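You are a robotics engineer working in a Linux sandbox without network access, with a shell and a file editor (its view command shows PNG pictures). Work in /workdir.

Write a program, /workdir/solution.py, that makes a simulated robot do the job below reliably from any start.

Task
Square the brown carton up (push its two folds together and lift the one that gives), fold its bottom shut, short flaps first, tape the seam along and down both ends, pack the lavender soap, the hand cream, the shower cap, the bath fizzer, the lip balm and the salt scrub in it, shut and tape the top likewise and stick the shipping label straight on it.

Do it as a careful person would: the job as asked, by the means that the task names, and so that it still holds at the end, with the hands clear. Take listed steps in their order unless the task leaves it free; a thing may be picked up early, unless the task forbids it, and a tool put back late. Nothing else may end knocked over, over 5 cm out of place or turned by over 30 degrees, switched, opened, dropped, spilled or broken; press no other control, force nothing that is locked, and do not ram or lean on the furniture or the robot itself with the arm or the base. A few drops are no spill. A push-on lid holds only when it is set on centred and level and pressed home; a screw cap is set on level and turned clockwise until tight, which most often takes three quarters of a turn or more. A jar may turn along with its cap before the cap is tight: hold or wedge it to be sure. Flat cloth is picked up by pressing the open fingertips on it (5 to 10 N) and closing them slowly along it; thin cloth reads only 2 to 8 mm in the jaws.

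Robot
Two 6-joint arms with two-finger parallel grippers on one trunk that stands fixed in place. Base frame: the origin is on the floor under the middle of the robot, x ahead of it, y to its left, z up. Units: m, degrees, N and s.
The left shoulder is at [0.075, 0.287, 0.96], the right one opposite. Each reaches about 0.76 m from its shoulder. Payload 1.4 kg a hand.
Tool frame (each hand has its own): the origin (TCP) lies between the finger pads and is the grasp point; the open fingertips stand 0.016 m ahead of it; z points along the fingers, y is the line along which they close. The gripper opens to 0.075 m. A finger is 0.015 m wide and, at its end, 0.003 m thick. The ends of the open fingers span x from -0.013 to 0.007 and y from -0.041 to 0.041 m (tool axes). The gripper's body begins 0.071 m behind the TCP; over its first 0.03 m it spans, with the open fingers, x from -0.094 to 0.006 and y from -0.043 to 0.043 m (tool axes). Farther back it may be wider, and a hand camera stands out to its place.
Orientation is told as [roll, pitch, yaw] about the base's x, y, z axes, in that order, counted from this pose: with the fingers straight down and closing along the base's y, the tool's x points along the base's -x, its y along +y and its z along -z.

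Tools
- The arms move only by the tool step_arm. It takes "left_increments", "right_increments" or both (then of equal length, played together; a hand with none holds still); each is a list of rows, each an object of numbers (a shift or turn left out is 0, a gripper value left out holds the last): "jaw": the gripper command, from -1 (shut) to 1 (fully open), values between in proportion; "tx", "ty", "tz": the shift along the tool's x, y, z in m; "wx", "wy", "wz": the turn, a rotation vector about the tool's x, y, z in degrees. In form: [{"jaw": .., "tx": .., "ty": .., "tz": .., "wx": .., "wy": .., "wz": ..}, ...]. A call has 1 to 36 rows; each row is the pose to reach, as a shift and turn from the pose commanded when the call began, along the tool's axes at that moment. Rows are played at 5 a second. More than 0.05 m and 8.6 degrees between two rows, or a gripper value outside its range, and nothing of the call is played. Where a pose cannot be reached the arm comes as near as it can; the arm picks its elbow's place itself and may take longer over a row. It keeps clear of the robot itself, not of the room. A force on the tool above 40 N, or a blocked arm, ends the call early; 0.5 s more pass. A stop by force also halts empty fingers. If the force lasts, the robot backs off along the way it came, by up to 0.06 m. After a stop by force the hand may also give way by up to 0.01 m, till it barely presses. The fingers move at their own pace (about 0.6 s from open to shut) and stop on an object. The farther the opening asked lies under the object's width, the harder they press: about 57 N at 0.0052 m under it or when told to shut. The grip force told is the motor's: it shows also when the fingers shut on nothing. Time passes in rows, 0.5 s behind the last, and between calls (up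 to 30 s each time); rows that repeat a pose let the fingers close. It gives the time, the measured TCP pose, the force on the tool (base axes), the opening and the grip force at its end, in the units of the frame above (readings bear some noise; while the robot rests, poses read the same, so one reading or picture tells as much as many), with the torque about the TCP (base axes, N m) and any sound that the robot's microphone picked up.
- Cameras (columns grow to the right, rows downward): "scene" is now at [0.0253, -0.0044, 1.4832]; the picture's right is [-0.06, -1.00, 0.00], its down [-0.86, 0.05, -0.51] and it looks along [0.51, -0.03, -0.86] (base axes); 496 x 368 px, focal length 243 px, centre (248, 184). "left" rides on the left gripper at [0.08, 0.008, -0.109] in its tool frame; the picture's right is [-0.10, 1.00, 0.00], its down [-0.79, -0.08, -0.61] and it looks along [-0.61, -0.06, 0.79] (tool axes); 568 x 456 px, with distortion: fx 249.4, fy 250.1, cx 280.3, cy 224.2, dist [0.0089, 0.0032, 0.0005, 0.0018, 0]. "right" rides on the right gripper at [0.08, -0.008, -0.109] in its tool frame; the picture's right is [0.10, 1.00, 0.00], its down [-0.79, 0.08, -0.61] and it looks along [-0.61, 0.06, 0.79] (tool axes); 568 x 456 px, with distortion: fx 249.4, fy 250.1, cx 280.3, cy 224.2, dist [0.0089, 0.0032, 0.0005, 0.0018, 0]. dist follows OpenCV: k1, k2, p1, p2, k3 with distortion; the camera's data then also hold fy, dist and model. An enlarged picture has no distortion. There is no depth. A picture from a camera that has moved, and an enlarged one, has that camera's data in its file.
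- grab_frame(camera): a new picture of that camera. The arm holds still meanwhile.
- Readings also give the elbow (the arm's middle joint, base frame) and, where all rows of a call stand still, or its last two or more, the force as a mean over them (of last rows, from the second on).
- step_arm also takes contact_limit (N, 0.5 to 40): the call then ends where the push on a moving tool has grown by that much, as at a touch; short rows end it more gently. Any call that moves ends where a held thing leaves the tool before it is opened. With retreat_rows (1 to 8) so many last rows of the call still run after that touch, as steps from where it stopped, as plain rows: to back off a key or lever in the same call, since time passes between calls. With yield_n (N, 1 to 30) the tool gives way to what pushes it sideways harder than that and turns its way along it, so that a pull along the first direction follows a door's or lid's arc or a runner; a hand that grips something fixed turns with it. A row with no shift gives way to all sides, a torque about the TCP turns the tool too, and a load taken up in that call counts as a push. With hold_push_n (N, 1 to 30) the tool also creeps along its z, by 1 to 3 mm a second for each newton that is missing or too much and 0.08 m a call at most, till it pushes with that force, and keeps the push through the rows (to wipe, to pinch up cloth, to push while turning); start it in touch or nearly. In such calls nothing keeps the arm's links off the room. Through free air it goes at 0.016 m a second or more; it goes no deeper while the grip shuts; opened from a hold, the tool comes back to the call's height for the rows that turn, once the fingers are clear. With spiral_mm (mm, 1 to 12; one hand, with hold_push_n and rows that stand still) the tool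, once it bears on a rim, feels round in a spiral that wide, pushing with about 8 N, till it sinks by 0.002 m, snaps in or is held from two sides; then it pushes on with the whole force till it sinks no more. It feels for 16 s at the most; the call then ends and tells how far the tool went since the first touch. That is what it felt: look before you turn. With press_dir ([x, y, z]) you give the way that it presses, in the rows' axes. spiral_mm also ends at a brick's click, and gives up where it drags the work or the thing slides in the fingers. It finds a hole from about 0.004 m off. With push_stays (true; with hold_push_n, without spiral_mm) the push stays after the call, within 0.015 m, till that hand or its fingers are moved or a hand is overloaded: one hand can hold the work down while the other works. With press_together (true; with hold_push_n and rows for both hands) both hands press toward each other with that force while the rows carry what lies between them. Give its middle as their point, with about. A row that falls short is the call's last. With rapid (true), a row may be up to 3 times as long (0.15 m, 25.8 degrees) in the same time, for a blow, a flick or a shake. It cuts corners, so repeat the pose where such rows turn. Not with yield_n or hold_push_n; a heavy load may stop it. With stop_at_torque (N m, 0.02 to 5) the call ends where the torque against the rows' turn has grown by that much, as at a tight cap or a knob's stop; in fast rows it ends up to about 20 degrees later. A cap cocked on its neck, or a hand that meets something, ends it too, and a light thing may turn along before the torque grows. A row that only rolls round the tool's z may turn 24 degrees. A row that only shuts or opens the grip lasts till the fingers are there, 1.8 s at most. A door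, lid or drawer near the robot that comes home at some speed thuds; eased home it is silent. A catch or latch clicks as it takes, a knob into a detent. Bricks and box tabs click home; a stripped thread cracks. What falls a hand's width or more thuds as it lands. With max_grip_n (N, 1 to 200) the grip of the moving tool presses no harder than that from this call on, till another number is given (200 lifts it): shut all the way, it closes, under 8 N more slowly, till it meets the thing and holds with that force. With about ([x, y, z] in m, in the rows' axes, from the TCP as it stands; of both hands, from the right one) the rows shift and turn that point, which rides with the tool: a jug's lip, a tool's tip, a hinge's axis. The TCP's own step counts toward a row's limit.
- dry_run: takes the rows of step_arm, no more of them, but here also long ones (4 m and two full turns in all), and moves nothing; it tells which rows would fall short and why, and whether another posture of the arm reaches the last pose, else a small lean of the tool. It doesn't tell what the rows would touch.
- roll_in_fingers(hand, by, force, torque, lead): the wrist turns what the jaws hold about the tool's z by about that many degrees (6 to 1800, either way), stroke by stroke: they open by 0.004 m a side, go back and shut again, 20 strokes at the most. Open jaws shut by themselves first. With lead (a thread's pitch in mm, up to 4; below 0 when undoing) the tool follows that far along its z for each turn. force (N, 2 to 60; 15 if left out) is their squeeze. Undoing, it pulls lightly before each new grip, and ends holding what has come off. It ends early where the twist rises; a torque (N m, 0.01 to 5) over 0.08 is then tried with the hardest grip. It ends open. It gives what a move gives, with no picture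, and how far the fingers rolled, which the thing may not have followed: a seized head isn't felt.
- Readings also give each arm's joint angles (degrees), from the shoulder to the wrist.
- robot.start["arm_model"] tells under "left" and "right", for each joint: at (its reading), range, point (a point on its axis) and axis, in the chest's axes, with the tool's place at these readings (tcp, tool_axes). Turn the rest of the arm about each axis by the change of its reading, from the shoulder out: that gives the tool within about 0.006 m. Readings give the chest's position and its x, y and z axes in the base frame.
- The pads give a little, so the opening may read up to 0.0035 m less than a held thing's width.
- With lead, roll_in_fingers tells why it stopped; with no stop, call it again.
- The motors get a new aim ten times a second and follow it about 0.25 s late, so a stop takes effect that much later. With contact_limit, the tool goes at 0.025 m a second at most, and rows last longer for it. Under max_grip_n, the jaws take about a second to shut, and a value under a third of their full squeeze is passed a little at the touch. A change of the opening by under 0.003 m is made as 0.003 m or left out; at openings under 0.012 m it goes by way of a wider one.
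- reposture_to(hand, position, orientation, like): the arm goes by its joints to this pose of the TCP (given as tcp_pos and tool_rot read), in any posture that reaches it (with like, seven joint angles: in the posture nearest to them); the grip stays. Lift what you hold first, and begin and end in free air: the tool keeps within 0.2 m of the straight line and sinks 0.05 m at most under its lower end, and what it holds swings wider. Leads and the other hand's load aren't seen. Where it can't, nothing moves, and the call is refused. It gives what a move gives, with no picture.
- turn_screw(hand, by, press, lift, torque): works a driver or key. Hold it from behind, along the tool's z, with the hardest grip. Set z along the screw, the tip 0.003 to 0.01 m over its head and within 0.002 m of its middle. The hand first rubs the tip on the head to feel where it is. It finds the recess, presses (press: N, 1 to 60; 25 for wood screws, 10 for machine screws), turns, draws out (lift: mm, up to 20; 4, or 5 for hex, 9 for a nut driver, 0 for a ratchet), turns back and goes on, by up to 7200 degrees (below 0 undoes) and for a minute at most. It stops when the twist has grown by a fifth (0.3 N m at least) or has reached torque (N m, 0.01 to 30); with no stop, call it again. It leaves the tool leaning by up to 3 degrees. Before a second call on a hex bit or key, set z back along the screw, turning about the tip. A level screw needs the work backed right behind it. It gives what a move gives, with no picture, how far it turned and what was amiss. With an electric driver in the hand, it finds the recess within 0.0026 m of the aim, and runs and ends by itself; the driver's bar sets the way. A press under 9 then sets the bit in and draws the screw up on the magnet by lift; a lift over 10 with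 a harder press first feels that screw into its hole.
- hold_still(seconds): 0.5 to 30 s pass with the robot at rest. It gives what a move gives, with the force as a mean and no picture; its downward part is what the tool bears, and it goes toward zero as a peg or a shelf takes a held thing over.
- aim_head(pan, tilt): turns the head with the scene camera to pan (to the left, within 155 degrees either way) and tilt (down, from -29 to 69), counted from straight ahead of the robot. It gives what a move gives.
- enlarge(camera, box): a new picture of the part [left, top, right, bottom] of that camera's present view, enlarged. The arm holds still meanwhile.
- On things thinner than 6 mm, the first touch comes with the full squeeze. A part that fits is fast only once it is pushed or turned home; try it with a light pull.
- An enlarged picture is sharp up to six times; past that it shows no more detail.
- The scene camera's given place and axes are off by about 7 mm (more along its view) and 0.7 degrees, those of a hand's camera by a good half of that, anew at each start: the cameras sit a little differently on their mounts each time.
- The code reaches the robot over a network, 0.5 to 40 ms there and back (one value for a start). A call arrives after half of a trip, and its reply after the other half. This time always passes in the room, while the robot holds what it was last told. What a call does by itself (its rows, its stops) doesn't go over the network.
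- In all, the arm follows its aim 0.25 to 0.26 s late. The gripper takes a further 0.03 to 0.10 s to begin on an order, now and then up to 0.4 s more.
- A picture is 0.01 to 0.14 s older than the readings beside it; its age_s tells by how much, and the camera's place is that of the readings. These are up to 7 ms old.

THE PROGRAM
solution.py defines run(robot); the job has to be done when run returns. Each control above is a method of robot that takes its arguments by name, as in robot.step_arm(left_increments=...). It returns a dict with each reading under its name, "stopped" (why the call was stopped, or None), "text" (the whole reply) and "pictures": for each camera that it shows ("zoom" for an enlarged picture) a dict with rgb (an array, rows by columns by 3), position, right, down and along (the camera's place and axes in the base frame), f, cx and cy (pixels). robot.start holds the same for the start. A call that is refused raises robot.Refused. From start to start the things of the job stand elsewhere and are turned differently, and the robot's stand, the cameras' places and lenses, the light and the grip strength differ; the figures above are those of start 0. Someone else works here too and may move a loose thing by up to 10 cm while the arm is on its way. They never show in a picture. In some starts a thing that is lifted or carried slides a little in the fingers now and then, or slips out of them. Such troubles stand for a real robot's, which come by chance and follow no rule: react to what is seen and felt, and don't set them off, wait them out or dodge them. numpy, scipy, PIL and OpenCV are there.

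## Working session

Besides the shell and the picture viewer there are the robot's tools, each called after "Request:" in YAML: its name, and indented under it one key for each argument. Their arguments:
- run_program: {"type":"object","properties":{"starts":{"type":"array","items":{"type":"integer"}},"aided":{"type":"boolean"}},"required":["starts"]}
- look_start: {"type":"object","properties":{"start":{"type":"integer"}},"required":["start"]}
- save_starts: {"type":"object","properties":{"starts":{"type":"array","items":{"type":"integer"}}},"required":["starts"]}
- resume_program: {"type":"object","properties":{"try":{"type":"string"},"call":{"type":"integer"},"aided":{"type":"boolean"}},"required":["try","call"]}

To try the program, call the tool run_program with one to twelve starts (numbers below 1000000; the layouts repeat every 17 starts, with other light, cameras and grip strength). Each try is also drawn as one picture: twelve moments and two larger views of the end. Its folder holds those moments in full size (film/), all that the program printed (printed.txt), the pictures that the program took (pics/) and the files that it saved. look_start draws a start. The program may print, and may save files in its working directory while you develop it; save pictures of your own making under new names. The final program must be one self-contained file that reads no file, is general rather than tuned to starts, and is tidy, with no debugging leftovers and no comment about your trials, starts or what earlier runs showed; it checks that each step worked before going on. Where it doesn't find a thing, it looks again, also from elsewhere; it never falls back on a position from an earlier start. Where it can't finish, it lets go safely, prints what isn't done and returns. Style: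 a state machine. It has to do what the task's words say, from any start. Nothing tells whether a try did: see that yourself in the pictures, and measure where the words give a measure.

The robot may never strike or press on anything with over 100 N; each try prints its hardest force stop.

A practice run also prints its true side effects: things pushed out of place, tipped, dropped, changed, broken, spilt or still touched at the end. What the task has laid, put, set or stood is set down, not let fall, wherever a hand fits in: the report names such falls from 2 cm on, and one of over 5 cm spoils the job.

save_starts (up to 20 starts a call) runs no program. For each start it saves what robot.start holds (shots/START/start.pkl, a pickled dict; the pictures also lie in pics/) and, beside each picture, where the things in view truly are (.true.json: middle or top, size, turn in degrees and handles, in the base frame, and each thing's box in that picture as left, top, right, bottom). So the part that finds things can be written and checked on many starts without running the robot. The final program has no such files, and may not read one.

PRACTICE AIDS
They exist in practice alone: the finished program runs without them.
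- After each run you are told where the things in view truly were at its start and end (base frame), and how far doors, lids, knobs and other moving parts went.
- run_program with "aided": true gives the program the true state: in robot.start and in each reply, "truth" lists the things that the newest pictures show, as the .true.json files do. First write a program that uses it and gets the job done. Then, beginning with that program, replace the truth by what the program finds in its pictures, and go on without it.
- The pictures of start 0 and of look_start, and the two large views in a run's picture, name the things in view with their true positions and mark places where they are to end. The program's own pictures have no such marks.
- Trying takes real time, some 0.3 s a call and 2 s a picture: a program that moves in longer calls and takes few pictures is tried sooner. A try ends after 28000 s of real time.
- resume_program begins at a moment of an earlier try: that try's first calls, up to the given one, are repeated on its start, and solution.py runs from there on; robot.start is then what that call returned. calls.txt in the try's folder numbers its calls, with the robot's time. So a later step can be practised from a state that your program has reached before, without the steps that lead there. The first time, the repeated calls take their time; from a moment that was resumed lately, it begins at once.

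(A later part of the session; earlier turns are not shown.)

```bash
cd /workdir/src; wc -l *.py; cat a_geo.py b_plan.py
```

```text
   206 a_geo.py
   168 b_plan.py
   198 c_arms.py
    26 d_carton.py
    93 dev_rig.py
   243 e_eyes.py
   117 f_fit.py
    66 fake.py
    37 g_shapes.py
   259 h_bench.py
   198 i_square.py
   197 j_flaps.py
   156 k_tape.py
    76 l_flip.py
    59 lib.py
    82 m_pack.py
    60 n_label.py
   178 o_job.py
     4 x1.py
    15 x2.py
     3 x3.py
  2441 total
from contextlib import suppress

import cv2
import numpy as np
from scipy import sparse
from scipy.sparse.csgraph import connected_components
from scipy.spatial.transform import Rotation

# ---------------------------------------------------------------- geometry

X, Y, Z = np.eye(3)
DOWN = np.diag([-1.0, 1, -1])
TABLE = 0.74


class Trouble(Exception):
    """A step did not work."""


def V(*a):
    return np.array(a, float)


def unit(v):
    return np.asarray(v, float) / np.linalg.norm(v)


def sin(deg):
    return np.sin(np.radians(deg))


def cos(deg):
    return np.cos(np.radians(deg))


def wrap(deg, period=360):
    return (deg + period / 2) % period - period / 2


def heading(v):
    return np.degrees(np.arctan2(v[1], v[0]))


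def turn(axis, deg):
    return Rotation.from_rotvec(unit(axis) * np.radians(deg)).as_matrix()


def spin(k, deg):
    """Turns about axis k by an angle or an array of angles."""
    R = np.zeros(np.shape(deg) + (3, 3))
    i, j = (k + 1) % 3, (k + 2) % 3
    R[..., k, k] = 1
    R[..., i, i] = R[..., j, j] = cos(deg)
    R[..., j, i], R[..., i, j] = sin(deg), -sin(deg)
    return R


def axes(z, x=None, y=None):
    z = unit(z)
    x = np.cross(y, z) if x is None else x
    x = unit(x - z * np.dot(x, z))
    return np.column_stack([x, np.cross(z, x), z])


def pose(p=(0, 0, 0), R=np.eye(3)):
    """A pose, or an array of them."""
    T = np.tile(np.eye(4), np.shape(p)[:-1] + (1, 1))
    T[..., :3, :3], T[..., :3, 3] = R, p
    return T


def flat(x, y, yaw, z=TABLE):
    """A level frame, or an array of them."""
    x, y, yaw, z = np.broadcast_arrays(x, y, yaw, z)
    return pose(np.stack([x, y, z], -1), spin(2, yaw))


def spot_of(T):
    return V(T[0, 3], T[1, 3], heading(T[:3, 0]))


def inv(T):
    return pose(-T[:3, :3].T @ T[:3, 3], T[:3, :3].T)


def at(T, p):
    return np.asarray(p, float) @ T[:3, :3].T + T[:3, 3]


def shifted(T, d):
    return pose(T[:3, 3] + d, T[:3, :3])


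def about(T, point, axis, deg):
    R = turn(axis, deg)
    return pose(point + R @ (T[:3, 3] - point), R @ T[:3, :3])


def rotvec(R):
    return Rotation.from_matrix(R).as_rotvec()


def gap(A, B):
    """Distance and angle between two poses."""
    return V(np.linalg.norm(A[:3, 3] - B[:3, 3]), np.degrees(np.linalg.norm(rotvec(A[:3, :3].T @ B[:3, :3]))))


def blend(A, B, s):
    R = Rotation.from_rotvec(rotvec(A[:3, :3].T @ B[:3, :3]) * s).as_matrix()
    return pose(A[:3, 3] + s * (B[:3, 3] - A[:3, 3]), A[:3, :3] @ R)


def leaning(lean, pitch=0):
    """The axes of a tool that points down, to the left by lean and ahead by pitch."""
    return spin(0, lean) @ spin(1, -pitch) @ DOWN


def block(T, lo, hi):
    """A box given by two corners in the frame T."""
    return inv(T @ pose((V(*lo) + V(*hi)) / 2)), np.abs(V(*hi) - V(*lo)) / 2


# -------------------------------------------------------------- kinematics

HANDS = ('left', 'right')
SIDE = {'left': 1.0, 'right': -1.0}
OTHER = {'left': 'right', 'right': 'left'}
FLANGE = np.array([[0.0, 0, 1], [0, 1, 0], [-1, 0, 0]])
TOOL = V(0.044, 0, 0.1663)
TIP = V(0, 0, 0.016)
LIMITS = np.array([[-148, 173], [-88, 118], [2, 175], [-88, 88], [2, 178], [-118, 118.0]])
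SHOULDER = {h: V(0.06, 0.3 * s, 0.96) for h, s in SIDE.items()}
SHIFT = {h: np.zeros(3) for h in HANDS}            # how far each arm's foot truly lies from that
ZERO = {h: np.zeros(6) for h in HANDS}             # and each joint from its reading; both are measured at the start
SERVO = np.radians(V(350, 330, 330, 17, 17, 10))   # N m per degree between a joint and its command
FLEX = V(0, 0.04, 0.04, 0.45, 0.85, 0.8)           # degrees per N m that the motors do not read


def rpy(angles):
    return Rotation.from_euler('xyz', angles, degrees=True).as_matrix() @ DOWN


def tip(p, R, side=0.0):
    """The tool pose that has its fingertips, or the one at tool y = side, at p."""
    return pose(np.asarray(p, float) - R @ (TIP + Y * side), R)


def tip_of(T, side=0.0):
    return at(T, TIP + Y * side)


def links(h, Q):
    """For postures Q: the places of the joints from the shoulder out, and the axes of the link behind each."""
    s = SIDE[h]
    R1 = spin(2, -s * Q[..., 0])
    R2 = R1 @ spin(1, Q[..., 1])
    R3 = R2 @ spin(1, Q[..., 2] - 90)
    R4 = R3 @ spin(1, Q[..., 3])
    R5 = R4 @ spin(2, s * (Q[..., 4] - 90)) @ spin(0, -s * Q[..., 5]) @ FLANGE
    shoulder = SHOULDER[h] + SHIFT[h] + R1 @ V(0.02, 0, 0)
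    elbow = shoulder + R2 @ V(0, 0, 0.264)
    wrist = elbow + R3 @ V(0.245, 0, 0.06)
    return (shoulder, elbow, wrist, wrist + R4 @ V(0.074, 0, 0)), (R2, R3, R4, R5)


def fk(h, q):
    p, R = links(h, q)
    return pose(p[3] + R[3] @ TOOL, R[3])


def ik(h, T):
    """The postures for tool poses, and the room that each leaves to the nearest limit (about in degrees)."""
    s, R = SIDE[h], T[..., :3, :3]
    w = T[..., :3, 3] - R @ TOOL - SHOULDER[h] - SHIFT[h]
    swing = np.degrees(np.arctan2(w[..., 1], w[..., 0]))
    M = spin(2, -swing) @ R @ FLANGE.T
    yaw = np.degrees(np.arcsin(np.clip(M[..., 1, 0], -1, 1)))
    pitch = np.degrees(np.arctan2(-M[..., 2, 0], M[..., 0, 0]))
    roll = np.degrees(np.arctan2(-M[..., 1, 2], M[..., 1, 1]))
    out, up = np.hypot(w[..., 0], w[..., 1]) - 0.02 - 0.074 * cos(pitch), w[..., 2] + 0.074 * sin(pitch)
    d, a, b = np.hypot(out, up), 0.264, np.hypot(0.245, 0.06)
    q2 = np.degrees(np.arctan2(out, up) - np.arccos(np.clip((a * a + d * d - b * b) / (2 * a * d), -1, 1)))
    q3 = 180 + np.degrees(np.arctan2(0.06, 0.245) - np.arccos(np.clip((a * a + b * b - d * d) / (2 * a * b), -1, 1)))
    Q = np.stack([-s * swing, q2, q3, wrap(pitch - q2 - q3 + 90), 90 + s * yaw, -s * roll], -1)
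    stretch, axis = a + b - d, np.hypot(w[..., 0], w[..., 1]) - 0.06
    turning = np.minimum(Q - ZERO[h] - LIMITS[:, 0], LIMITS[:, 1] + ZERO[h] - Q).min(-1)
    return Q, np.minimum(turning, 333 * np.minimum(stretch, axis))


def jacobian(h, q, point):
    """The motion of a point on the tool, and the tool's turn, for a radian of each joint."""
    s = SIDE[h]
    p, R = links(h, q)
    axis = np.array([-s * Z, R[0][:, 1], R[0][:, 1], R[0][:, 1], s * R[2][:, 2], -s * R[3][:, 2]])
    origin = np.array([SHOULDER[h] + SHIFT[h], *p, p[3]])
    return np.r_[np.cross(axis, point - origin).T, axis.T]


def weight(h, q):
    """The torques of the arm's own weight on its joints."""
    (shoulder, elbow, wrist, flange), R = links(h, q)
    parts = [(1.0, (shoulder + elbow) / 2, 2), (0.9, (elbow + wrist) / 2, 3), (0.4, wrist, 3), (0.4, flange, 4),
             (0.8, flange + R[3] @ (TOOL + V(-0.032, 0, -0.092)), 6)]
    return sum(-9.81 * mass * jacobian(h, q, p)[2] * (np.arange(6) < n) for mass, p, n in parts)


# ---------------------------------------------------------------- planning

FIXED = [block(pose(), (-0.08, -0.425, 0.85), (0.157, 0.425, 0.895)), block(pose(), (-0.075, -0.035, 0.89), (0, 0.035, 1.6)),
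         block(pose(), (-0.08, -0.07, 1.4), (0.08, 0.07, 1.6)), block(pose(), (0.1, -1, 0.6), (1.2, 1, TABLE))]
POSTURES = np.array([turn(spin(2, way) @ X, lean) @ spin(2, roll) @ DOWN for lean in range(0, 71, 10)
                     for way in np.linspace(0, 360, max(1, int(36 * sin(lean))), endpoint=False) for roll in range(0, 360, 15)])


def hand_balls(width, tips=True):
    """Balls (x, y, z, radius in the tool frame) that stand for a gripper, with or without its fingertips."""
    finger = ((0.0145, -0.008, 0.0015), (0.003, -0.014, 0.003), (-0.01, -0.022, 0.0045), (-0.03, -0.048, 0.0075),
              (-0.045, -0.074, 0.01), (-0.06, -0.1, 0.012))
    out = [(x, s * (width / 2 + r), z, r) for s in (-1, 1) for z, back, r in finger[0 if tips else 2:]
           for x in np.linspace(back + r, 0.006 - r, 2 + int(-back / 0.03))]
    out += [(x, y, -0.081, 0.011) for x in np.linspace(-0.084, -0.004, 4) for y in (-0.033, 0, 0.033)]
    out += [(-0.044, 0, z, 0.036) for z in (-0.115, -0.14)]
    return np.array(out + [(0.088, 0, -0.12, 0.02)] + [(x, 0, -0.13, 0.01) for x in (0.005, 0.03, 0.055)])


def balls(h, Q, hand):
    """Centres (postures x balls x 3) and radii of the balls that stand for an arm."""
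    (shoulder, elbow, wrist, flange), R = links(h, np.atleast_2d(Q))
    root = elbow + R[1] @ V(0.05, 0, 0.06)
    arm = [shoulder + (elbow - shoulder) * k for k in (0.5, 0.75, 1)] + [root + (wrist - root) * k for k in np.linspace(0, 1, 6)]
    arm += [flange + R[2] @ (Z * z) for z in (0, 0.04, 0.07)]
    tool = flange[:, None] + (hand[:, :3] + TOOL) @ R[3].transpose(0, 2, 1)
    return np.concatenate([np.stack(arm, 1), tool], 1), np.r_[0.05, 0.05, 0.06, [0.04] * 5, 0.047, [0.04] * 3, hand[:, 3]]


def swept(h, poses, hand):
    """The balls of an arm at all of the tool's poses."""
    P, r = balls(h, ik(h, np.array(poses))[0], hand)
    return np.concatenate(P), np.tile(r, len(P))


def clearance(P, r, blocks, other=None):
    """The least distance, up to 6 cm, of each posture's balls from the boxes and from the balls of the other arm."""
    best, lo, hi = np.full(len(P), 0.06), P.min(0), P.max(0)
    for Ti, half in blocks:
        near = np.all(np.abs(at(Ti, (lo + hi) / 2)) - (hi - lo) / 2 @ np.abs(Ti[:3, :3]).T - half < r[:, None] + 0.06, 1)
        if near.any():
            x, y, z = np.moveaxis(np.abs(at(Ti, P[:, near])) - half, -1, 0)
            outside = np.sqrt(np.maximum(x, 0) ** 2 + np.maximum(y, 0) ** 2 + np.maximum(z, 0) ** 2)
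            best = np.minimum(best, (outside + np.minimum(np.maximum(x, np.maximum(y, z)), 0) - r[near]).min(1))
    if other is not None:
        O, radius = other
        d = np.sqrt(np.maximum((P * P).sum(-1)[..., None] + (O * O).sum(-1) - 2 * P @ O.T, 0))
        best = np.minimum(best, (d - r[:, None] - radius).min((1, 2)))
    return best


def lack(value, wanted):
    return np.maximum(0, 1 - value / wanted) ** 2


def route(h, start, goal, hand, blocks, other, margin=0.025):
    """Postures from start to goal that keep the margin, or as much of it as the two ends allow."""
    scale, rng = V(1.5, 1.5, 1.2, 0.7, 0.6, 0.4), np.random.default_rng(0)
    least = min(5, ik(h, fk(h, np.array([start, goal])))[1].min() - 1)

    def free(Q):
        same, room = ik(h, fk(h, np.atleast_2d(Q)))
        return np.where((room > least) & (np.abs(same - Q).max(-1) < 1), clearance(*balls(h, Q, hand), blocks, other), -1)

    def clear(a, b):
        Q = a + (b - a) * np.linspace(0, 1, 2 + int(np.abs((b - a) * scale).max() / 3))[:, None]
        near_ends = [c + 0.0005 * np.linalg.norm((Q - q) * scale, axis=1) for c, q in zip(ends, (start, goal))]
        return np.all(free(Q) >= np.minimum(margin, np.minimum(*near_ends)))

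    ends = np.minimum(free([start, goal]) - 0.002, margin)
    if clear(start, goal):
        return [start, goal]
    trees = [[start]], [[goal]]
    for k in range(2000):
        q = start + (goal - start) * rng.uniform(-0.1, 1.1) + rng.normal(size=6) * (6 + k * 0.04) / scale
        q = np.clip(q, LIMITS[:, 0] + 6, LIMITS[:, 1] - 6)
        if free(q)[0] < margin:
            continue
        near = [min(tree, key=lambda way: np.linalg.norm((way[-1] - q) * scale) + 10 * len(way)) for tree in trees]
        linked = [clear(way[-1], q) for way in near]
        if all(linked):
            way, out, i = near[0] + [q] + near[1][::-1], [start], 0
            while i < len(way) - 1:
                i = next(j for j in range(len(way) - 1, i, -1) if j == i + 1 or clear(way[i], way[j]))
                out.append(way[i])
            return out
        for tree, way, ok in zip(trees, near, linked):
            if ok:
                tree.append(way + [q])
    raise Trouble(f'there is no free way for the {h} arm')


def trace(g, h, points, scenes, other=None, width=0.0, cost_of=None):
    """Tool poses that take the fingertips through the points with reach and clearance to spare, turning little on the way."""
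    R, blocks, stages = POSTURES, FIXED + g.boxes(g.carton), []
    quat = Rotation.from_matrix(R).as_quat()
    for k, p in enumerate(points):
        T, hand = pose(p - R @ TIP, R), hand_balls(np.broadcast_to(width, len(points))[k], tips=False)
        Q, room = ik(h, T)
        ok = np.flatnonzero(room > min(2, room.max() - 3))
        cost = 2 * lack(room[ok], 20) + (0 if cost_of is None else cost_of(k, R[ok]))
        clear = clearance(*balls(h, Q[ok], hand), blocks + scenes[k % len(scenes)])
        cost += 2 * lack(clear, 0.015)
        keep = np.argsort(cost)[:400]
        ok, cost, clear, back = ok[keep], cost[keep], clear[keep], None
        if other is not None:
            apart = clearance(*balls(h, Q[ok], hand), [], other)
            cost += 3 * lack(apart, 0.035)
            clear = np.minimum(clear, apart)  # dev
        if stages:
            move = np.degrees(2 * np.arccos(np.minimum(1, np.abs(quat[ok] @ quat[stages[-1][0]].T))))
            total = stages[-1][1] + move / 60 + 0.3 * (move / 20) ** 2
            back, cost = total.argmin(1), cost + total.min(1)
        stages.append((ok, cost, back, T[ok], room[ok], clear))
    i, out = stages[-1][1].argmin(), []
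    notes = []  # dev
    for _, _, back, T, room, clear in stages[::-1]:
        out.append(T[i])
        notes.append(f'{room[i]:.0f}/{clear[i] * 1000:.0f}')  # dev
        i = i if back is None else back[i]
    log('   trace', h, round(stages[-1][1].min(), 1), *notes[::-1])  # dev
    return out[::-1]


def merits(g, h, options, scenes=((),), width=0.0, other=None, cost=0.0, hand=None, but=None):
    """For paths (options x steps x poses): how much reach and clearance they have to spare, less their cost; from 1 on it is ample.

    The thing that is worked on, the carton unless it is given as but, counts only by the boxes in scenes, for each step."""
    Q, room = ik(h, np.asarray(options))
    room, hand = room.min(1), hand_balls(width, tips=False) if hand is None else hand
    ok = np.argsort(np.broadcast_to(cost, len(room)) - np.minimum(room, 20) / 15)[:400]
    clear, apart, blocks = np.full(len(room), -1.0), np.full(len(room), 0.06), FIXED + g.boxes(but or g.carton)
    steps = [balls(h, Q[ok, k], hand) for k in range(Q.shape[1])]
    clear[ok] = np.min([clearance(*b, blocks + list(scenes[k % len(scenes)])) for k, b in enumerate(steps)], 0)
    apart[ok] = np.min([clearance(*b, [], other) for b in steps], 0)
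    spare = np.array([room / 15, clear / 0.01, apart / 0.03])
    g.spared = room, clear, apart  # dev
    return np.minimum(spare.min(0), 1) + 0.1 * np.minimum(spare, 2).sum(0) - 0.3 - cost


def choose(g, h, options, *args, **more):
    i = int(merits(g, h, options, *args, **more).argmax())
    log('   choose', sys._getframe(1).f_code.co_name, h, i, 'room %.0f clear %.0f apart %.0f' % tuple(v[i] * k for v, k in zip(g.spared, (1, 1000, 1000))))  # dev
    return i


def crowding(g, thing, F, body, tools, margin=0.03, overhang=0):
    """For level frames F of a thing: how much its body's points lack clearance and table, and its tool poses reach and clearance.

    Each of the tools is a hand, the poses of which it needs any one, and the hand's balls."""
    blocks, P = g.boxes(thing), body @ F[:, :3, :3].transpose(0, 2, 1) + F[:, None, :3, 3]
    cost = 3 * lack(clearance(P, np.zeros(len(body)), blocks), margin) + 3 * lack(g.inside_table(P).min(1) + overhang, 0.02)
    for h, options, hand in tools:
        Q, room = ik(h, (F[:, None] @ np.array(options)).reshape(-1, 4, 4))
        cost += (lack(room, 20) + lack(clearance(*balls(h, Q, hand), FIXED[:3] + blocks), 0.02)).reshape(len(F), -1).min(1)
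    return cost


def cheapest(cost, near, spread):
    """The row of numbers with the least cost, and that cost; rows are drawn ever closer round the best so far."""
    rng, best = np.random.default_rng(0), V(*near)
    for share in (1, 0.6, 0.35, 0.2, 0.1):
        rows = np.r_[[best], best + share * V(*spread) * rng.normal(size=(100, len(best)))]
        costs = cost(rows)
        best = rows[costs.argmin()]
    return best, costs.min()
```

```bash
cd /workdir/src; cat c_arms.py d_carton.py e_eyes.py
```

```text
# -------------------------------------------------------------------- arms

class Load:
    """What a hand holds, in its tool frame: balls that stand for it, its mass and middle, and the point that does the work."""

    def __init__(self, balls=np.zeros((0, 4)), mass=0.0, middle=TIP, point=TIP):
        self.balls, self.mass, self.middle, self.point, self.thing, self.home = balls, mass, middle, point, None, None


EMPTY = Load()


class Arms:
    """The two arms, addressed by where the tools truly are.

    The joints are soft, so each command is the aim plus a bias that is learnt from the readings
    as the arm goes, plus the lead that it takes to push with a wanted force."""

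    def __init__(self, robot):
        self.robot, self.last, self.heard = robot, robot.start, ''
        self.bias = {h: np.zeros(6) for h in HANDS}
        self.push = {h: np.zeros(3) for h in HANDS}
        self.drag = {h: np.zeros(3) for h in HANDS}
        self.load = dict.fromkeys(HANDS, EMPTY)
        self.sent, self.adrift = {h: self.read(h) for h in HANDS}, set()
        self.aim = {h: self.tcp(h) for h in HANDS}

    def boxes(self, *but):
        """What there is to keep clear of."""
        return []

    def correct(self, h, shift, zero):
        self.sent[h] = shifted(self.sent[h], shift)
        SHIFT[h] += shift
        ZERO[h] += zero
        self.relax(h)

    def call(self, name, **args):
        reply = getattr(self.robot, name)(**args)
        if 'left_tcp_pos' in reply:
            self.last = reply
        self.heard += ''.join(line for line in reply['text'].splitlines() if line.startswith('heard'))
        return reply

    def read(self, h):
        return pose(self.last[h + '_tcp_pos'] + SHIFT[h], rpy(self.last[h + '_tool_rot']))

    def width(self, h):
        return self.last[h + '_width']

    def strain(self, h):
        """The torques with which the motors press toward their command."""
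        return SERVO * (ik(h, self.sent[h])[0] - ik(h, self.read(h))[0])

    def joints(self, h):
        q = ik(h, self.read(h))[0]
        return q + ZERO[h] + FLEX * (weight(h, q) - self.strain(h))

    def tcp(self, h):
        return fk(h, self.joints(h))

    def force(self, h):
        """The force with which the tool pushes on its work."""
        return -np.array(self.last[h + '_force']) - 9.81 * self.load[h].mass * Z

    def body(self, h):
        P, r = balls(h, self.joints(h), np.r_[hand_balls(self.width(h)), self.load[h].balls])
        return P[0], r

    def command(self, h, T):
        q, load = ik(h, T)[0], self.load[h]
        torque = jacobian(h, q, at(T, load.point))[:3].T @ (self.push[h] + self.drag[h]) + 9.81 * load.mass * jacobian(h, q, at(T, load.middle))[2]
        lead = torque * (1 / SERVO + FLEX)
        return fk(h, q - ZERO[h] - FLEX * weight(h, q) + self.bias[h] + lead)

    def move(self, paths, v=0.2, w=40, rest=0, width=None, **options):
        """Takes each hand through its list of poses, together."""
        paths = {h: P if isinstance(P, list) else [P] for h, P in paths.items()}
        rows = {h: [(self.sent[h], self.aim[h])] for h in paths}
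        for k in range(max(map(len, paths.values()))):
            goal = {h: P[min(k, len(P) - 1)] for h, P in paths.items()}
            ends = {h: (rows[h][-1], (self.command(h, T), T)) for h, T in goal.items()}
            n = max(1, int(np.ceil(max(max(gap(a[0], b[0]) * 5 / (v, w)) for a, b in ends.values()) - 0.01)))
            for h, (a, b) in ends.items():
                rows[h] += [(blend(a[0], b[0], i / n), blend(a[1], b[1], i / n)) for i in range(1, n + 1)]
        rows = {h: R[1:] + R[-1:] * rest for h, R in rows.items()}
        for k in range(0, max(map(len, rows.values())), 36):
            self.send({h: R[k:k + 36] for h, R in rows.items()}, width or {}, options)

    def send(self, rows, width, options):
        args = {}
        for h, R in rows.items():
            steps = [inv(self.sent[h]) @ T for T, _ in R]
            values = [map(float, (*D[:3, 3], *np.degrees(rotvec(D[:3, :3])))) for D in steps]
            jaw = {'jaw': float(np.clip(width[h] / 0.0375 - 1, -1, 1))} if h in width else {}
            args[h + '_increments'] = [dict(zip(('tx', 'ty', 'tz', 'wx', 'wy', 'wz'), row), **jaw) for row in values]
        reply = self.call('step_arm', **args, **options)
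        for h, R in rows.items():
            self.sent[h], self.aim[h] = R[-1]
            short = h + ' hand out of reach' in reply['text']
            if reply['stopped'] or short:
                self.adrift.add(h)
            if reply['stopped'] or (short and any(gap(self.sent[h], self.read(h)) > (0.005, 2))):
                self.sent[h] = self.read(h)
                self.relax(h)
        if reply['stopped']:
            raise Trouble(reply['stopped'])
        if 'would meet' in reply['text']:
            raise Trouble('an arm is in the way of the other')

    def anchor(self, h):
        """After a move that fell short the robot's command is known only roughly; in free air it can be set outright."""
        angles = Rotation.from_matrix(self.sent[h][:3, :3] @ DOWN.T).as_euler('xyz', degrees=True)
        with suppress(self.robot.Refused):
            self.call('reposture_to', hand=h, position=(self.sent[h][:3, 3] - SHIFT[h]).tolist(), orientation=angles.tolist(),
                      like=list(self.last[h + '_joint angles']))
            self.adrift.remove(h)

    def error(self, h):
        return at(self.aim[h], self.load[h].point) - at(self.tcp(h), self.load[h].point)

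    def learn(self, h, most, gain=0.7):
        """Adds to the bias what the tool is off its aim, or off its force along a wanted push; most (N) bounds it."""
        T, wanted = self.tcp(h), np.linalg.norm(self.push[h])
        J = jacobian(h, self.joints(h), at(T, self.load[h].point))
        error = np.r_[self.error(h), rotvec(self.aim[h][:3, :3] @ T[:3, :3].T)]
        n = self.push[h] / max(wanted, 1e-9)
        error[:3] -= n * (n @ error[:3])
        step = np.degrees(np.linalg.lstsq(J, error, rcond=0.01)[0]) + J[:3].T @ n * (wanted - n @ self.force(h)) / SERVO
        bound = (V(2, 2, 2, 0.3, 0.3, 0.2) + most * V(0.45, 0.45, 0.4, 0.24, 0.17, 0.08)) / SERVO + (wanted > 0) * V(2, 2, 2, 0, 0, 0)
        self.bias[h] = np.clip(self.bias[h] + gain * step, -bound, bound)

    def follow(self, paths, hold=(), most=12, v=0.08, w=30, **options):
        """Like move, but pose by pose, learning the bias on the way; the hands in hold keep their place."""
        paths = {h: P if isinstance(P, list) else [P] for h, P in paths.items()}
        for k in range(max(map(len, paths.values()))):
            goal = {h: self.aim[h] for h in hold} | {h: P[min(k, len(P) - 1)] for h, P in paths.items()}
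            self.move(goal, v, w, **options)
            for h in goal:
                self.learn(h, most)

    def settle(self, *hands, near=0.0012, most=6):
        for _ in range(4):
            if all(np.linalg.norm(self.error(h)) < near for h in hands):
                return
            for h in hands:
                self.learn(h, most)
            self.move({h: self.aim[h] for h in hands})

    def forget(self, h):
        self.bias[h], self.push[h], self.drag[h] = np.zeros(6), np.zeros(3), np.zeros(3)

    def relax(self, *hands):
        """Stops pushing: the tools are to stay where they are."""
        for h in hands:
            self.aim[h] = self.tcp(h)
            self.forget(h)

    def grip(self, h, width, rows=4, **options):
        self.move({h: self.aim[h]}, rest=rows - 1, width={h: width}, **options)

    def touch(self, h, way, force, step=0.004):
        """Goes along a way step by step, till the tool meets something."""
        start, before, n = self.aim[h], self.force(h), int(np.ceil(np.linalg.norm(way) / step))
        for k in range(1, n + 1):
            self.move({h: shifted(start, way * k / n)}, v=0.04)
            if unit(way) @ (self.force(h) - before) > force:
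                return

    def travel(self, h, goal, blocks=(), width=None):
        """Takes a hand through free air to a pose, round the boxes and the other arm."""
        q, room = ik(h, goal)
        if room < 0:
            raise Trouble(f'a pose is out of reach of the {h} arm')
        hand = np.r_[hand_balls(max(self.width(h), width or 0)), self.load[h].balls]
        P, r = self.body(OTHER[h])
        way = route(h, ik(h, self.aim[h])[0], q, hand, FIXED + self.boxes() + list(blocks), (P, r + 0.015))
        self.swing({h: way}, width=None if width is None else {h: width})
        if h in self.adrift:
            self.anchor(h)

    def swing(self, ways, **options):
        """Takes arms by their joints through lists of postures, together."""
        paths, shares = {h: [] for h in ways}, np.linspace(0, 1, 11)
        for k in range(1, min(map(len, ways.values()))):
            fine = [[fk(h, Q[k - 1] + (Q[k] - Q[k - 1]) * s) for s in shares] for h, Q in ways.items()]
            n = max(1, int(np.ceil(10 * max(max(gap(A, B) * 5 / (0.21, 38)) for F in fine for A, B in zip(F, F[1:])))))
            for h, Q in ways.items():
                paths[h] += [fk(h, Q[k - 1] + (Q[k] - Q[k - 1]) * i / n) for i in range(1, n + 1)]
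        for h in ways:
            self.forget(h)
        self.move(paths, v=0.245, w=42.5, **options)


PARK = {h: pose([0.1, 0.62 * s, 1.0], rpy([0, 0, 60 * s])) for h, s in SIDE.items()}
ASIDE = {h: pose([0.3, 0.33 * s, 1.0], DOWN) for h, s in SIDE.items()}


# ------------------------------------------------------- the carton's shape

HALF = V(0.11, 0.075)      # half the inner length and width
FLAP, CARD = 0.075, 0.0035
WALL = 0.101               # height of the long walls; the short ones end CREASE lower at the shut end
CREASE = 0.005
FLOOR, RIM = 0.0075, 0.1028     # inside the upright carton; its long creases
FAR, LEFT, NEAR, RIGHT = range(4)


def flap_frame(S, rim, which, deg):
    """A flap of the standing carton S: origin in the middle of its crease, z up the flap, x out of its outer face."""
    return S @ flat(0, 0, 90 * which, 0) @ pose([HALF[which % 2], 0, rim - CREASE * (1 - which % 2)], spin(1, -deg))


def carton_blocks(S, rim, angles, solid=False):
    out = [block(S, (-0.115, -0.08, 0), (0.115, 0.08, rim))] if solid else []
    for k, deg in enumerate(angles):
        w = HALF[1 - k % 2]
        if deg is not None:
            out.append(block(flap_frame(S, rim, k, deg), (0, -w, 0), (0.004, w, FLAP)))
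        if not solid:
            out.append(block(flap_frame(S, rim, k, 0), (0, -w, -rim), (0.004, w, 0)))
    return out


# ------------------------------------------------------------------- sight

class View:
    """A picture freed of distortion, the camera's pose, and the balls that stand for the arms in it."""

    def __init__(self, picture, T, arms):
        self.T, self.eye, self.arms = T, T[:3, 3], arms
        self.f, self.c = V(picture['f'], picture.get('fy', picture['f'])), V(picture['cx'], picture['cy']) - 0.5
        self.rgb, self.nearest, self.tints = np.ascontiguousarray(picture['rgb'], np.uint8), None, {}
        if 'dist' in picture:
            K = np.array([[self.f[0], 0, self.c[0]], [0, self.f[1], self.c[1]], [0, 0, 1]])
            maps = cv2.initUndistortRectifyMap(K, V(*picture['dist']), None, K, self.rgb.shape[1::-1], cv2.CV_32FC1)
            self.rgb = cv2.remap(self.rgb, *maps, cv2.INTER_CUBIC, borderMode=cv2.BORDER_REPLICATE)

    def pixel(self, P):
        d = (P - self.eye) @ self.T[:3, :3]
        return d[..., :2] / np.maximum(d[..., 2:], 0.01) * self.f + self.c

    def ray(self, uv):
        return np.c_[(uv - self.c) / self.f, np.ones(len(uv))] @ self.T[:3, :3].T

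    def shows(self, P, margin=0.007):
        """Which points lie in the picture and not behind an arm."""
        (O, r), d, uv = self.arms, P - self.eye, self.pixel(P)
        far, apart = np.linalg.norm(d, axis=1, keepdims=True), np.linalg.norm(O - self.eye, axis=1)
        t = d / far @ (O - self.eye).T
        behind = (apart ** 2 - t * t < (r + margin) ** 2) & (t > 0) & (t < far + r) & (apart > r + 0.03)
        return ~behind.any(1) & np.all((uv > 3) & (uv < V(*self.rgb.shape[1::-1]) - 4), 1)

    def edges(self):
        """For twelve directions, at twice the picture's size: the distance to the nearest edge that runs so, in eighths of a pixel."""
        if self.nearest is None:
            fine = cv2.resize(np.log(self.rgb.astype(np.float32) + 25), None, fx=2, fy=2, interpolation=cv2.INTER_CUBIC)
            fine = cv2.GaussianBlur(fine, (0, 0), 1.5)
            dx, dy = (cv2.Sobel(fine, -1, *d) / 4 for d in ((1, 0), (0, 1)))
            a, b = (cv2.GaussianBlur(m.mean(2), (0, 0), 1) for m in (dx * dx - dy * dy, 2 * dx * dy))
            steep, across = np.hypot(a, b) ** 0.5, np.arctan2(b, a) / 2
            least = max(0.011, 2.2 * np.median(steep))
            edge = cv2.Canny(*((steep * f(across) * 2e4).astype(np.int16) for f in (np.cos, np.sin)), least * 2e4, least * 3.5e4, L2gradient=True) > 0
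            maps = [cv2.distanceTransform(1 - (edge & (np.abs(wrap(np.degrees(across) + 90 - 15 * k, 180)) < 16)).astype(np.uint8), cv2.DIST_L2, 5) for k in range(12)]
            self.nearest = np.minimum(np.array(maps) * 4, 255).astype(np.uint8)
        return self.nearest

    def match(self, P, along, blur):
        """How well points on edges that run along given directions agree with the picture; blur is in metres."""
        nearest, uv = self.edges(), self.pixel(P)
        d = self.pixel(P + 0.002 * along) - uv
        k = np.rint(np.arctan2(d[..., 1], d[..., 0]) * 12 / np.pi).astype(int)
        u, v = (np.clip((uv[..., i] * 2 + 1).astype(int), 0, nearest.shape[2 - i] - 1) for i in (0, 1))
        width = max(1.2, blur * self.f[0] / np.linalg.norm(P.reshape(-1, 3)[::17].mean(0) - self.eye))
        bell = np.exp(-0.5 * (np.arange(256) / 8 / min(width, 14)) ** 2)
        return bell[nearest[k % 12, v, u]] - 0.4 * bell[nearest[(k + 6) % 12, v, u]]

    def tinted(self, P, paint, blur):
        """How much the picture has of a paint (hue, least saturation) round the points."""
        key = paint, max(1, round(blur * self.f[0] / np.linalg.norm(P.reshape(-1, 3)[0] - self.eye)))
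        if key not in self.tints:
            hue, saturation, light = cv2.cvtColor(self.rgb.astype(np.float32), cv2.COLOR_RGB2HSV).transpose(2, 0, 1)
            tint = np.clip((saturation - paint[1]) / 0.1, 0, 1) * np.exp(-(wrap(hue - paint[0]) / 24) ** 4) * (light > 35)
            self.tints[key] = cv2.GaussianBlur(tint, (0, 0), key[1])
        u, v = np.moveaxis(np.clip(self.pixel(P) + 0.5, 0, V(*self.rgb.shape[1::-1]) - 1).astype(int), -1, 0)
        return self.tints[key][v, u]

    def colour(self, P):
        u, v = np.clip(self.pixel(P) + 0.5, 0, V(*self.rgb.shape[1::-1]) - 1).astype(int).T
        return cv2.blur(self.rgb, (5, 5))[v, u] + 1.0

    def features(self):
        keys, signs = cv2.SIFT_create(1500, contrastThreshold=0.02).detectAndCompute(cv2.cvtColor(self.rgb, cv2.COLOR_RGB2GRAY), None)
        uv = np.array([k.pt for k in keys]) - 0.25
        ok = self.shows(self.eye + 3 * self.ray(uv), 0.012)
        return (uv[ok] - self.c) / self.f, np.sqrt(signs[ok] / signs[ok].sum(1, keepdims=True))


def given_pose(picture):
    R = np.column_stack([picture['right'], picture['down'], picture['along']])
    return pose(picture['position'], Rotation.from_matrix(R).as_matrix())


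def nudge(v):
    return pose(v[:3], Rotation.from_rotvec(v[3:]).as_matrix())


def differ(A, B):
    """Shifts and turns from the poses B to the poses A."""
    return np.c_[A[:, :3, 3] - B[:, :3, 3], rotvec(A[:, :3, :3] @ B[:, :3, :3].transpose(0, 2, 1))].ravel()


def find_tracks(found, P, slack):
    """Spots that show in three pictures or more: for each sighting its picture, its spot and its direction.

    The camera poses P may be off by the slack (radians)."""
    rays = [np.c_[xy, np.ones(len(xy))] @ T[:3, :3].T for (xy, _), T in zip(found, P)]
    rays = [(u / np.linalg.norm(u, axis=1, keepdims=True)).astype(np.float32) for u in rays]
    first, pairs = np.cumsum([0] + [len(u) for u in rays]), []
    for i, j in zip(*np.triu_indices(len(P), 1)):
        base = (P[j, :3, 3] - P[i, :3, 3]).astype(np.float32)
        if base.any():
            across = np.cross(base, rays[i])
            off = np.abs(across / np.linalg.norm(across, axis=1, keepdims=True) @ rays[j].T)
            possible = (off < slack) & (rays[j] @ base < (rays[i] @ base)[:, None] + slack * np.linalg.norm(base))
        else:
            possible = rays[i] @ rays[j].T > np.cos(0.004)
        alike = found[i][1] @ found[j][1].T * possible
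        a, b = np.arange(len(alike)), alike.argmax(1)
        best, mutual = alike[a, b], alike.argmax(0)[b] == a
        alike[a, b] = 0
        ok = np.flatnonzero(mutual & (1 - best < 0.55 * (1 - np.maximum(alike.max(1), 0.84))))
        if slack > 0.05:
            agree = cv2.findEssentialMat(found[i][0][ok], found[j][0][b[ok]], np.eye(3), cv2.RANSAC, 0.99, 0.004, 300)[1] if len(ok) >= 12 else None
            ok = ok[agree[:, 0] > 0] if agree is not None and agree.sum() >= 12 else ok[:0]
        if len(ok) >= 4:
            pairs.append(np.c_[first[i] + ok, first[j] + b[ok]])
    if len(pairs) < len(P):
        raise Trouble('the pictures have too little in common')
    pairs = np.concatenate(pairs)
    spot = connected_components(sparse.coo_matrix((np.ones(len(pairs)), pairs.T), (first[-1],) * 2), directed=False)[1]
    picture = np.repeat(np.arange(len(P)), np.diff(first))
    count, distinct = np.bincount(spot), np.bincount(np.unique(np.c_[spot, picture], axis=0)[:, 0])
    ok = ((count >= 3) & (count <= distinct * 1.2))[spot]
    return picture[ok], np.unique(spot[ok], return_inverse=True)[1], np.concatenate([xy for xy, _ in found])[ok]


def triangulate(P, spot, xy):
    ray = np.einsum('nij,nj->ni', P[:, :3, :3], np.c_[xy, np.ones(len(xy))])
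    ray /= np.linalg.norm(ray, axis=1, keepdims=True)
    across = 1.0001 * np.eye(3) - ray[:, :, None] * ray[:, None]
    A, b = np.zeros((spot.max() + 1, 3, 3)), np.zeros((spot.max() + 1, 3, 1))
    np.add.at(A, spot, across)
    np.add.at(b, spot, across @ P[:, :3, 3:] + 1e-4 * ray[..., None])
    return np.linalg.solve(A, b)[..., 0]


def adjust(model, x, spread, tolerances, camera, spot, xy):
    """Bundle adjustment: the errors x, of the given spread, for which the camera poses model(x) explain the sightings."""
    P, play = model(x), V(*[0.0008] * 3, *[0.0025] * 3)
    J = np.array([differ(model(x + 1e-4 * e), P) / 1e-4 for e in np.eye(len(x))]).T

    def spread_out(D, index):
        return sparse.bsr_matrix((D, index, np.arange(len(D) + 1))).tocsr()

    for k, tolerance in enumerate(tolerances):
        if k in (0, 3, 6, 9):
            points = triangulate(P[camera], spot, xy)
        R, d = P[camera, :3, :3], points[spot] - P[camera, :3, 3]
        q = np.einsum('nji,nj->ni', R, d)
        depth = np.maximum(q[:, 2:], 0.03)
        miss = np.linalg.norm(q[:, :2] / depth - xy, axis=1) * 250
        w = 400 / tolerance * (q[:, 2] > 0.03) / np.hypot(1, miss / tolerance)
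        D = np.concatenate([np.tile(np.eye(2), (len(q), 1, 1)), -(q[:, :2] / depth)[..., None]], 2) * (w / depth[:, 0])[:, None, None]
        D, r = D @ R.transpose(0, 2, 1), ((q[:, :2] / depth - xy) * w[:, None]).ravel()
        A, B = spread_out(np.concatenate([-D, np.cross(D, d[:, None])], 2), camera), spread_out(D, spot)
        A.resize(len(r), 6 * len(P))
        H = np.eye(3) * (30 / (np.linalg.norm(points - V(0.4, 0, 0.9), axis=1) + 0.3) ** 2)[:, None, None]
        np.add.at(H, spot, D.transpose(0, 2, 1) @ D)
        loose = differ(P, model(x)).reshape(-1, 6)
        tie = np.diag((play ** -2 / (1 + ((loose / play) ** 2).sum(1, keepdims=True) / 25)).ravel())
        H, W, e = spread_out(np.linalg.inv(H), np.arange(len(H))), A.T @ B, tie @ loose.ravel()
        normal = np.block([[(A.T @ A - W @ H @ W.T).toarray() + tie, -tie @ J], [-J.T @ tie, J.T @ tie @ J + np.diag(spread ** -2)]])
        step = -np.linalg.solve(normal, np.r_[A.T @ r - W @ (H @ (B.T @ r)) + e, x / spread ** 2 - J.T @ e])
        moves, x = step[:-len(x)], x + step[-len(x):]
        points -= (H @ (B.T @ r + W.T @ moves)).reshape(-1, 3)
        P = np.array([pose(T[:3, 3] + v[:3], nudge(v)[:3, :3] @ T[:3, :3]) for T, v in zip(P, moves.reshape(-1, 6))])
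    log('   adjust', len(xy), 'median', np.median(miss).round(2), np.bincount(camera[miss < 1]), 'rest', (differ(P, model(x)).reshape(-1, 6).std(0) * 1000).round(1), mm(np.abs(loose[:, 3:]).max(1)))  # dev
    if np.mean(miss < 1) < 0.5:
        raise Trouble('the pictures do not agree with one another')
    return x


# Postures, far apart, from which a hand's camera sees the table, and the order in which each arm takes them.
TOUR = V((50, -4, 80, 74, 117, 102), (28, 46, 53, 64, 99, 102), (24, -7, 165, -48, 94, 96), (53, -35, 111, 41, 132, -48),
         (10, 7, 155, -52, 82, -89), (-52, 15, 82, 41, 27, -86), (-8, 20, 94, 69, 30, -70), (54, 40, 79, 59, 160, -97),
         (44, 8, 61, 73, 76, 19), (-8, 3, 143, 12, 22, 97), (-91, -1, 128, 76, 22, 89), (-44, 15, 133, 71, 26, 21))
ORDER = {'left': range(12), 'right': (9, 11, 10, 1, 2, 0, 8, 5, 4, 3, 7, 6)}
ON_TABLE = [block(pose(), (0.1, -1, 0.6), (1.2, 1, 0.83)), block(pose(), (0.64, -1, 0.6), (1.2, 1, 1.05))]


class Eyes:
    """The three cameras. The head keeps still, so that what is found out about its pose stays true."""

    def __init__(self, g):
        self.g, self.mount = g, {}
        g.call('aim_head', pan=0, tilt=55)
        picture = g.call('grab_frame', camera='scene')['pictures']['scene']
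        self.whole = View(picture, given_pose(picture), self.arms())

    def arms(self):
        return tuple(np.concatenate(parts) for parts in zip(*map(self.g.body, HANDS)))

    def head(self, point, radius):
        """An enlarged picture of what lies within the radius of a point."""
        whole, size = self.whole, V(*self.whole.rgb.shape[1::-1])
        half = size / 2 * np.clip(2 * radius * whole.f[0] / ((point - whole.eye) @ whole.T[:3, 2]) / size[1], 0.2, 1)
        middle = np.clip(whole.pixel(point), half, size - half)
        picture = self.g.call('enlarge', camera='scene', box=[int(v) for v in (*(middle - half), *(middle + half))])['pictures']['zoom']
        return View(picture, whole.T, self.arms())

    def hand(self, h):
        picture = self.g.call('grab_frame', camera=h)['pictures'][h]
        mount = self.mount.setdefault(h, inv(self.g.read(h)) @ given_pose(picture))
        return View(picture, self.g.tcp(h) @ mount, self.arms())

    def calibrate(self):
        """Finds how far the joints' readings and the cameras' given poses are off, from pictures of the room."""
        g, shots = self.g, []
        for h in HANDS:
            g.travel(h, PARK[h], ON_TABLE)
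        views = [self.head(V(0.5, 0, TABLE), 1)] + [self.head(V(x, y, TABLE), 0.24) for x, y in ((0.42, 0.4), (0.45, -0.3), (0.72, 0))]
        for k in range(len(TOUR)):
            g.swing({h: [ik(h, g.aim[h])[0], TOUR[ORDER[h][k]]] for h in HANDS}, rest=1)
            views += [self.hand(h) for h in HANDS]
            shots += [(h, g.joints(h)) for h in HANDS]
        g.swing({h: [ik(h, g.aim[h])[0], ik(h, PARK[h])[0]] for h in HANDS})
        pickle.dump(([v.__dict__ for v in views], shots, self.mount), open('cal.pkl', 'wb'))  # dev
        self.solve(views, shots)

    def solve(self, views, shots):
        """The readings of a tool's place hold where it points down in the middle of its reach; that anchors the result."""
        usual = {h: ik(h, pose([0.4, 0.25 * s, 0.85], DOWN))[0] for h, s in SIDE.items()}

        def arm(h, errors):
            zero = np.degrees(errors[:6])
            shift = (fk(h, usual[h]) - fk(h, usual[h] + zero + FLEX * weight(h, usual[h])))[:3, 3] + 0.002 * Z + errors[12:]
            return shift, zero, self.mount[h] @ nudge(errors[6:12])

        def model(x):
            arms = {h: arm(h, errors) for h, errors in zip(HANDS, x[6:].reshape(2, -1))}
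            return np.array([self.whole.T @ nudge(x[:6])] + [shifted(fk(h, q + arms[h][1]), arms[h][0]) @ arms[h][2] for h, q in shots])

        spread = V(*[0.012] * 3, *[0.015] * 3, *([0.015, 0.01, 0.01, 0.05, 0.04, 0.06] + [0.005] * 3 + [0.008] * 3 + [0.001] * 3) * 2)
        found, x = [view.features() for view in views], 0 * spread
        camera = np.maximum(np.arange(len(views)) - (len(views) - len(shots) - 1), 0)
        for slack, tolerances in ((0.2, np.geomspace(20, 1, 12)), (0.016, np.geomspace(2, 0.6, 12))):
            picture, spot, xy = find_tracks(found, model(x)[camera], slack)
            x = adjust(model, x, spread, tolerances, camera[picture], spot, xy)
        self.whole.T = model(x)[0]
        self.whole.eye = self.whole.T[:3, 3]
        for h, errors in zip(HANDS, x[6:].reshape(2, -1)):
            shift, zero, self.mount[h] = arm(h, errors)
            self.g.correct(h, shift, zero)
        log('   calib head', mm(x[:3]), np.degrees(x[3:6]).round(2), *[f'{h} {mm(SHIFT[h])} {ZERO[h].round(2)} {mm(x[12 + 15 * k:15 + 15 * k])} {mm(x[18 + 15 * k:21 + 15 * k])}' for k, h in enumerate(HANDS)])  # dev
```

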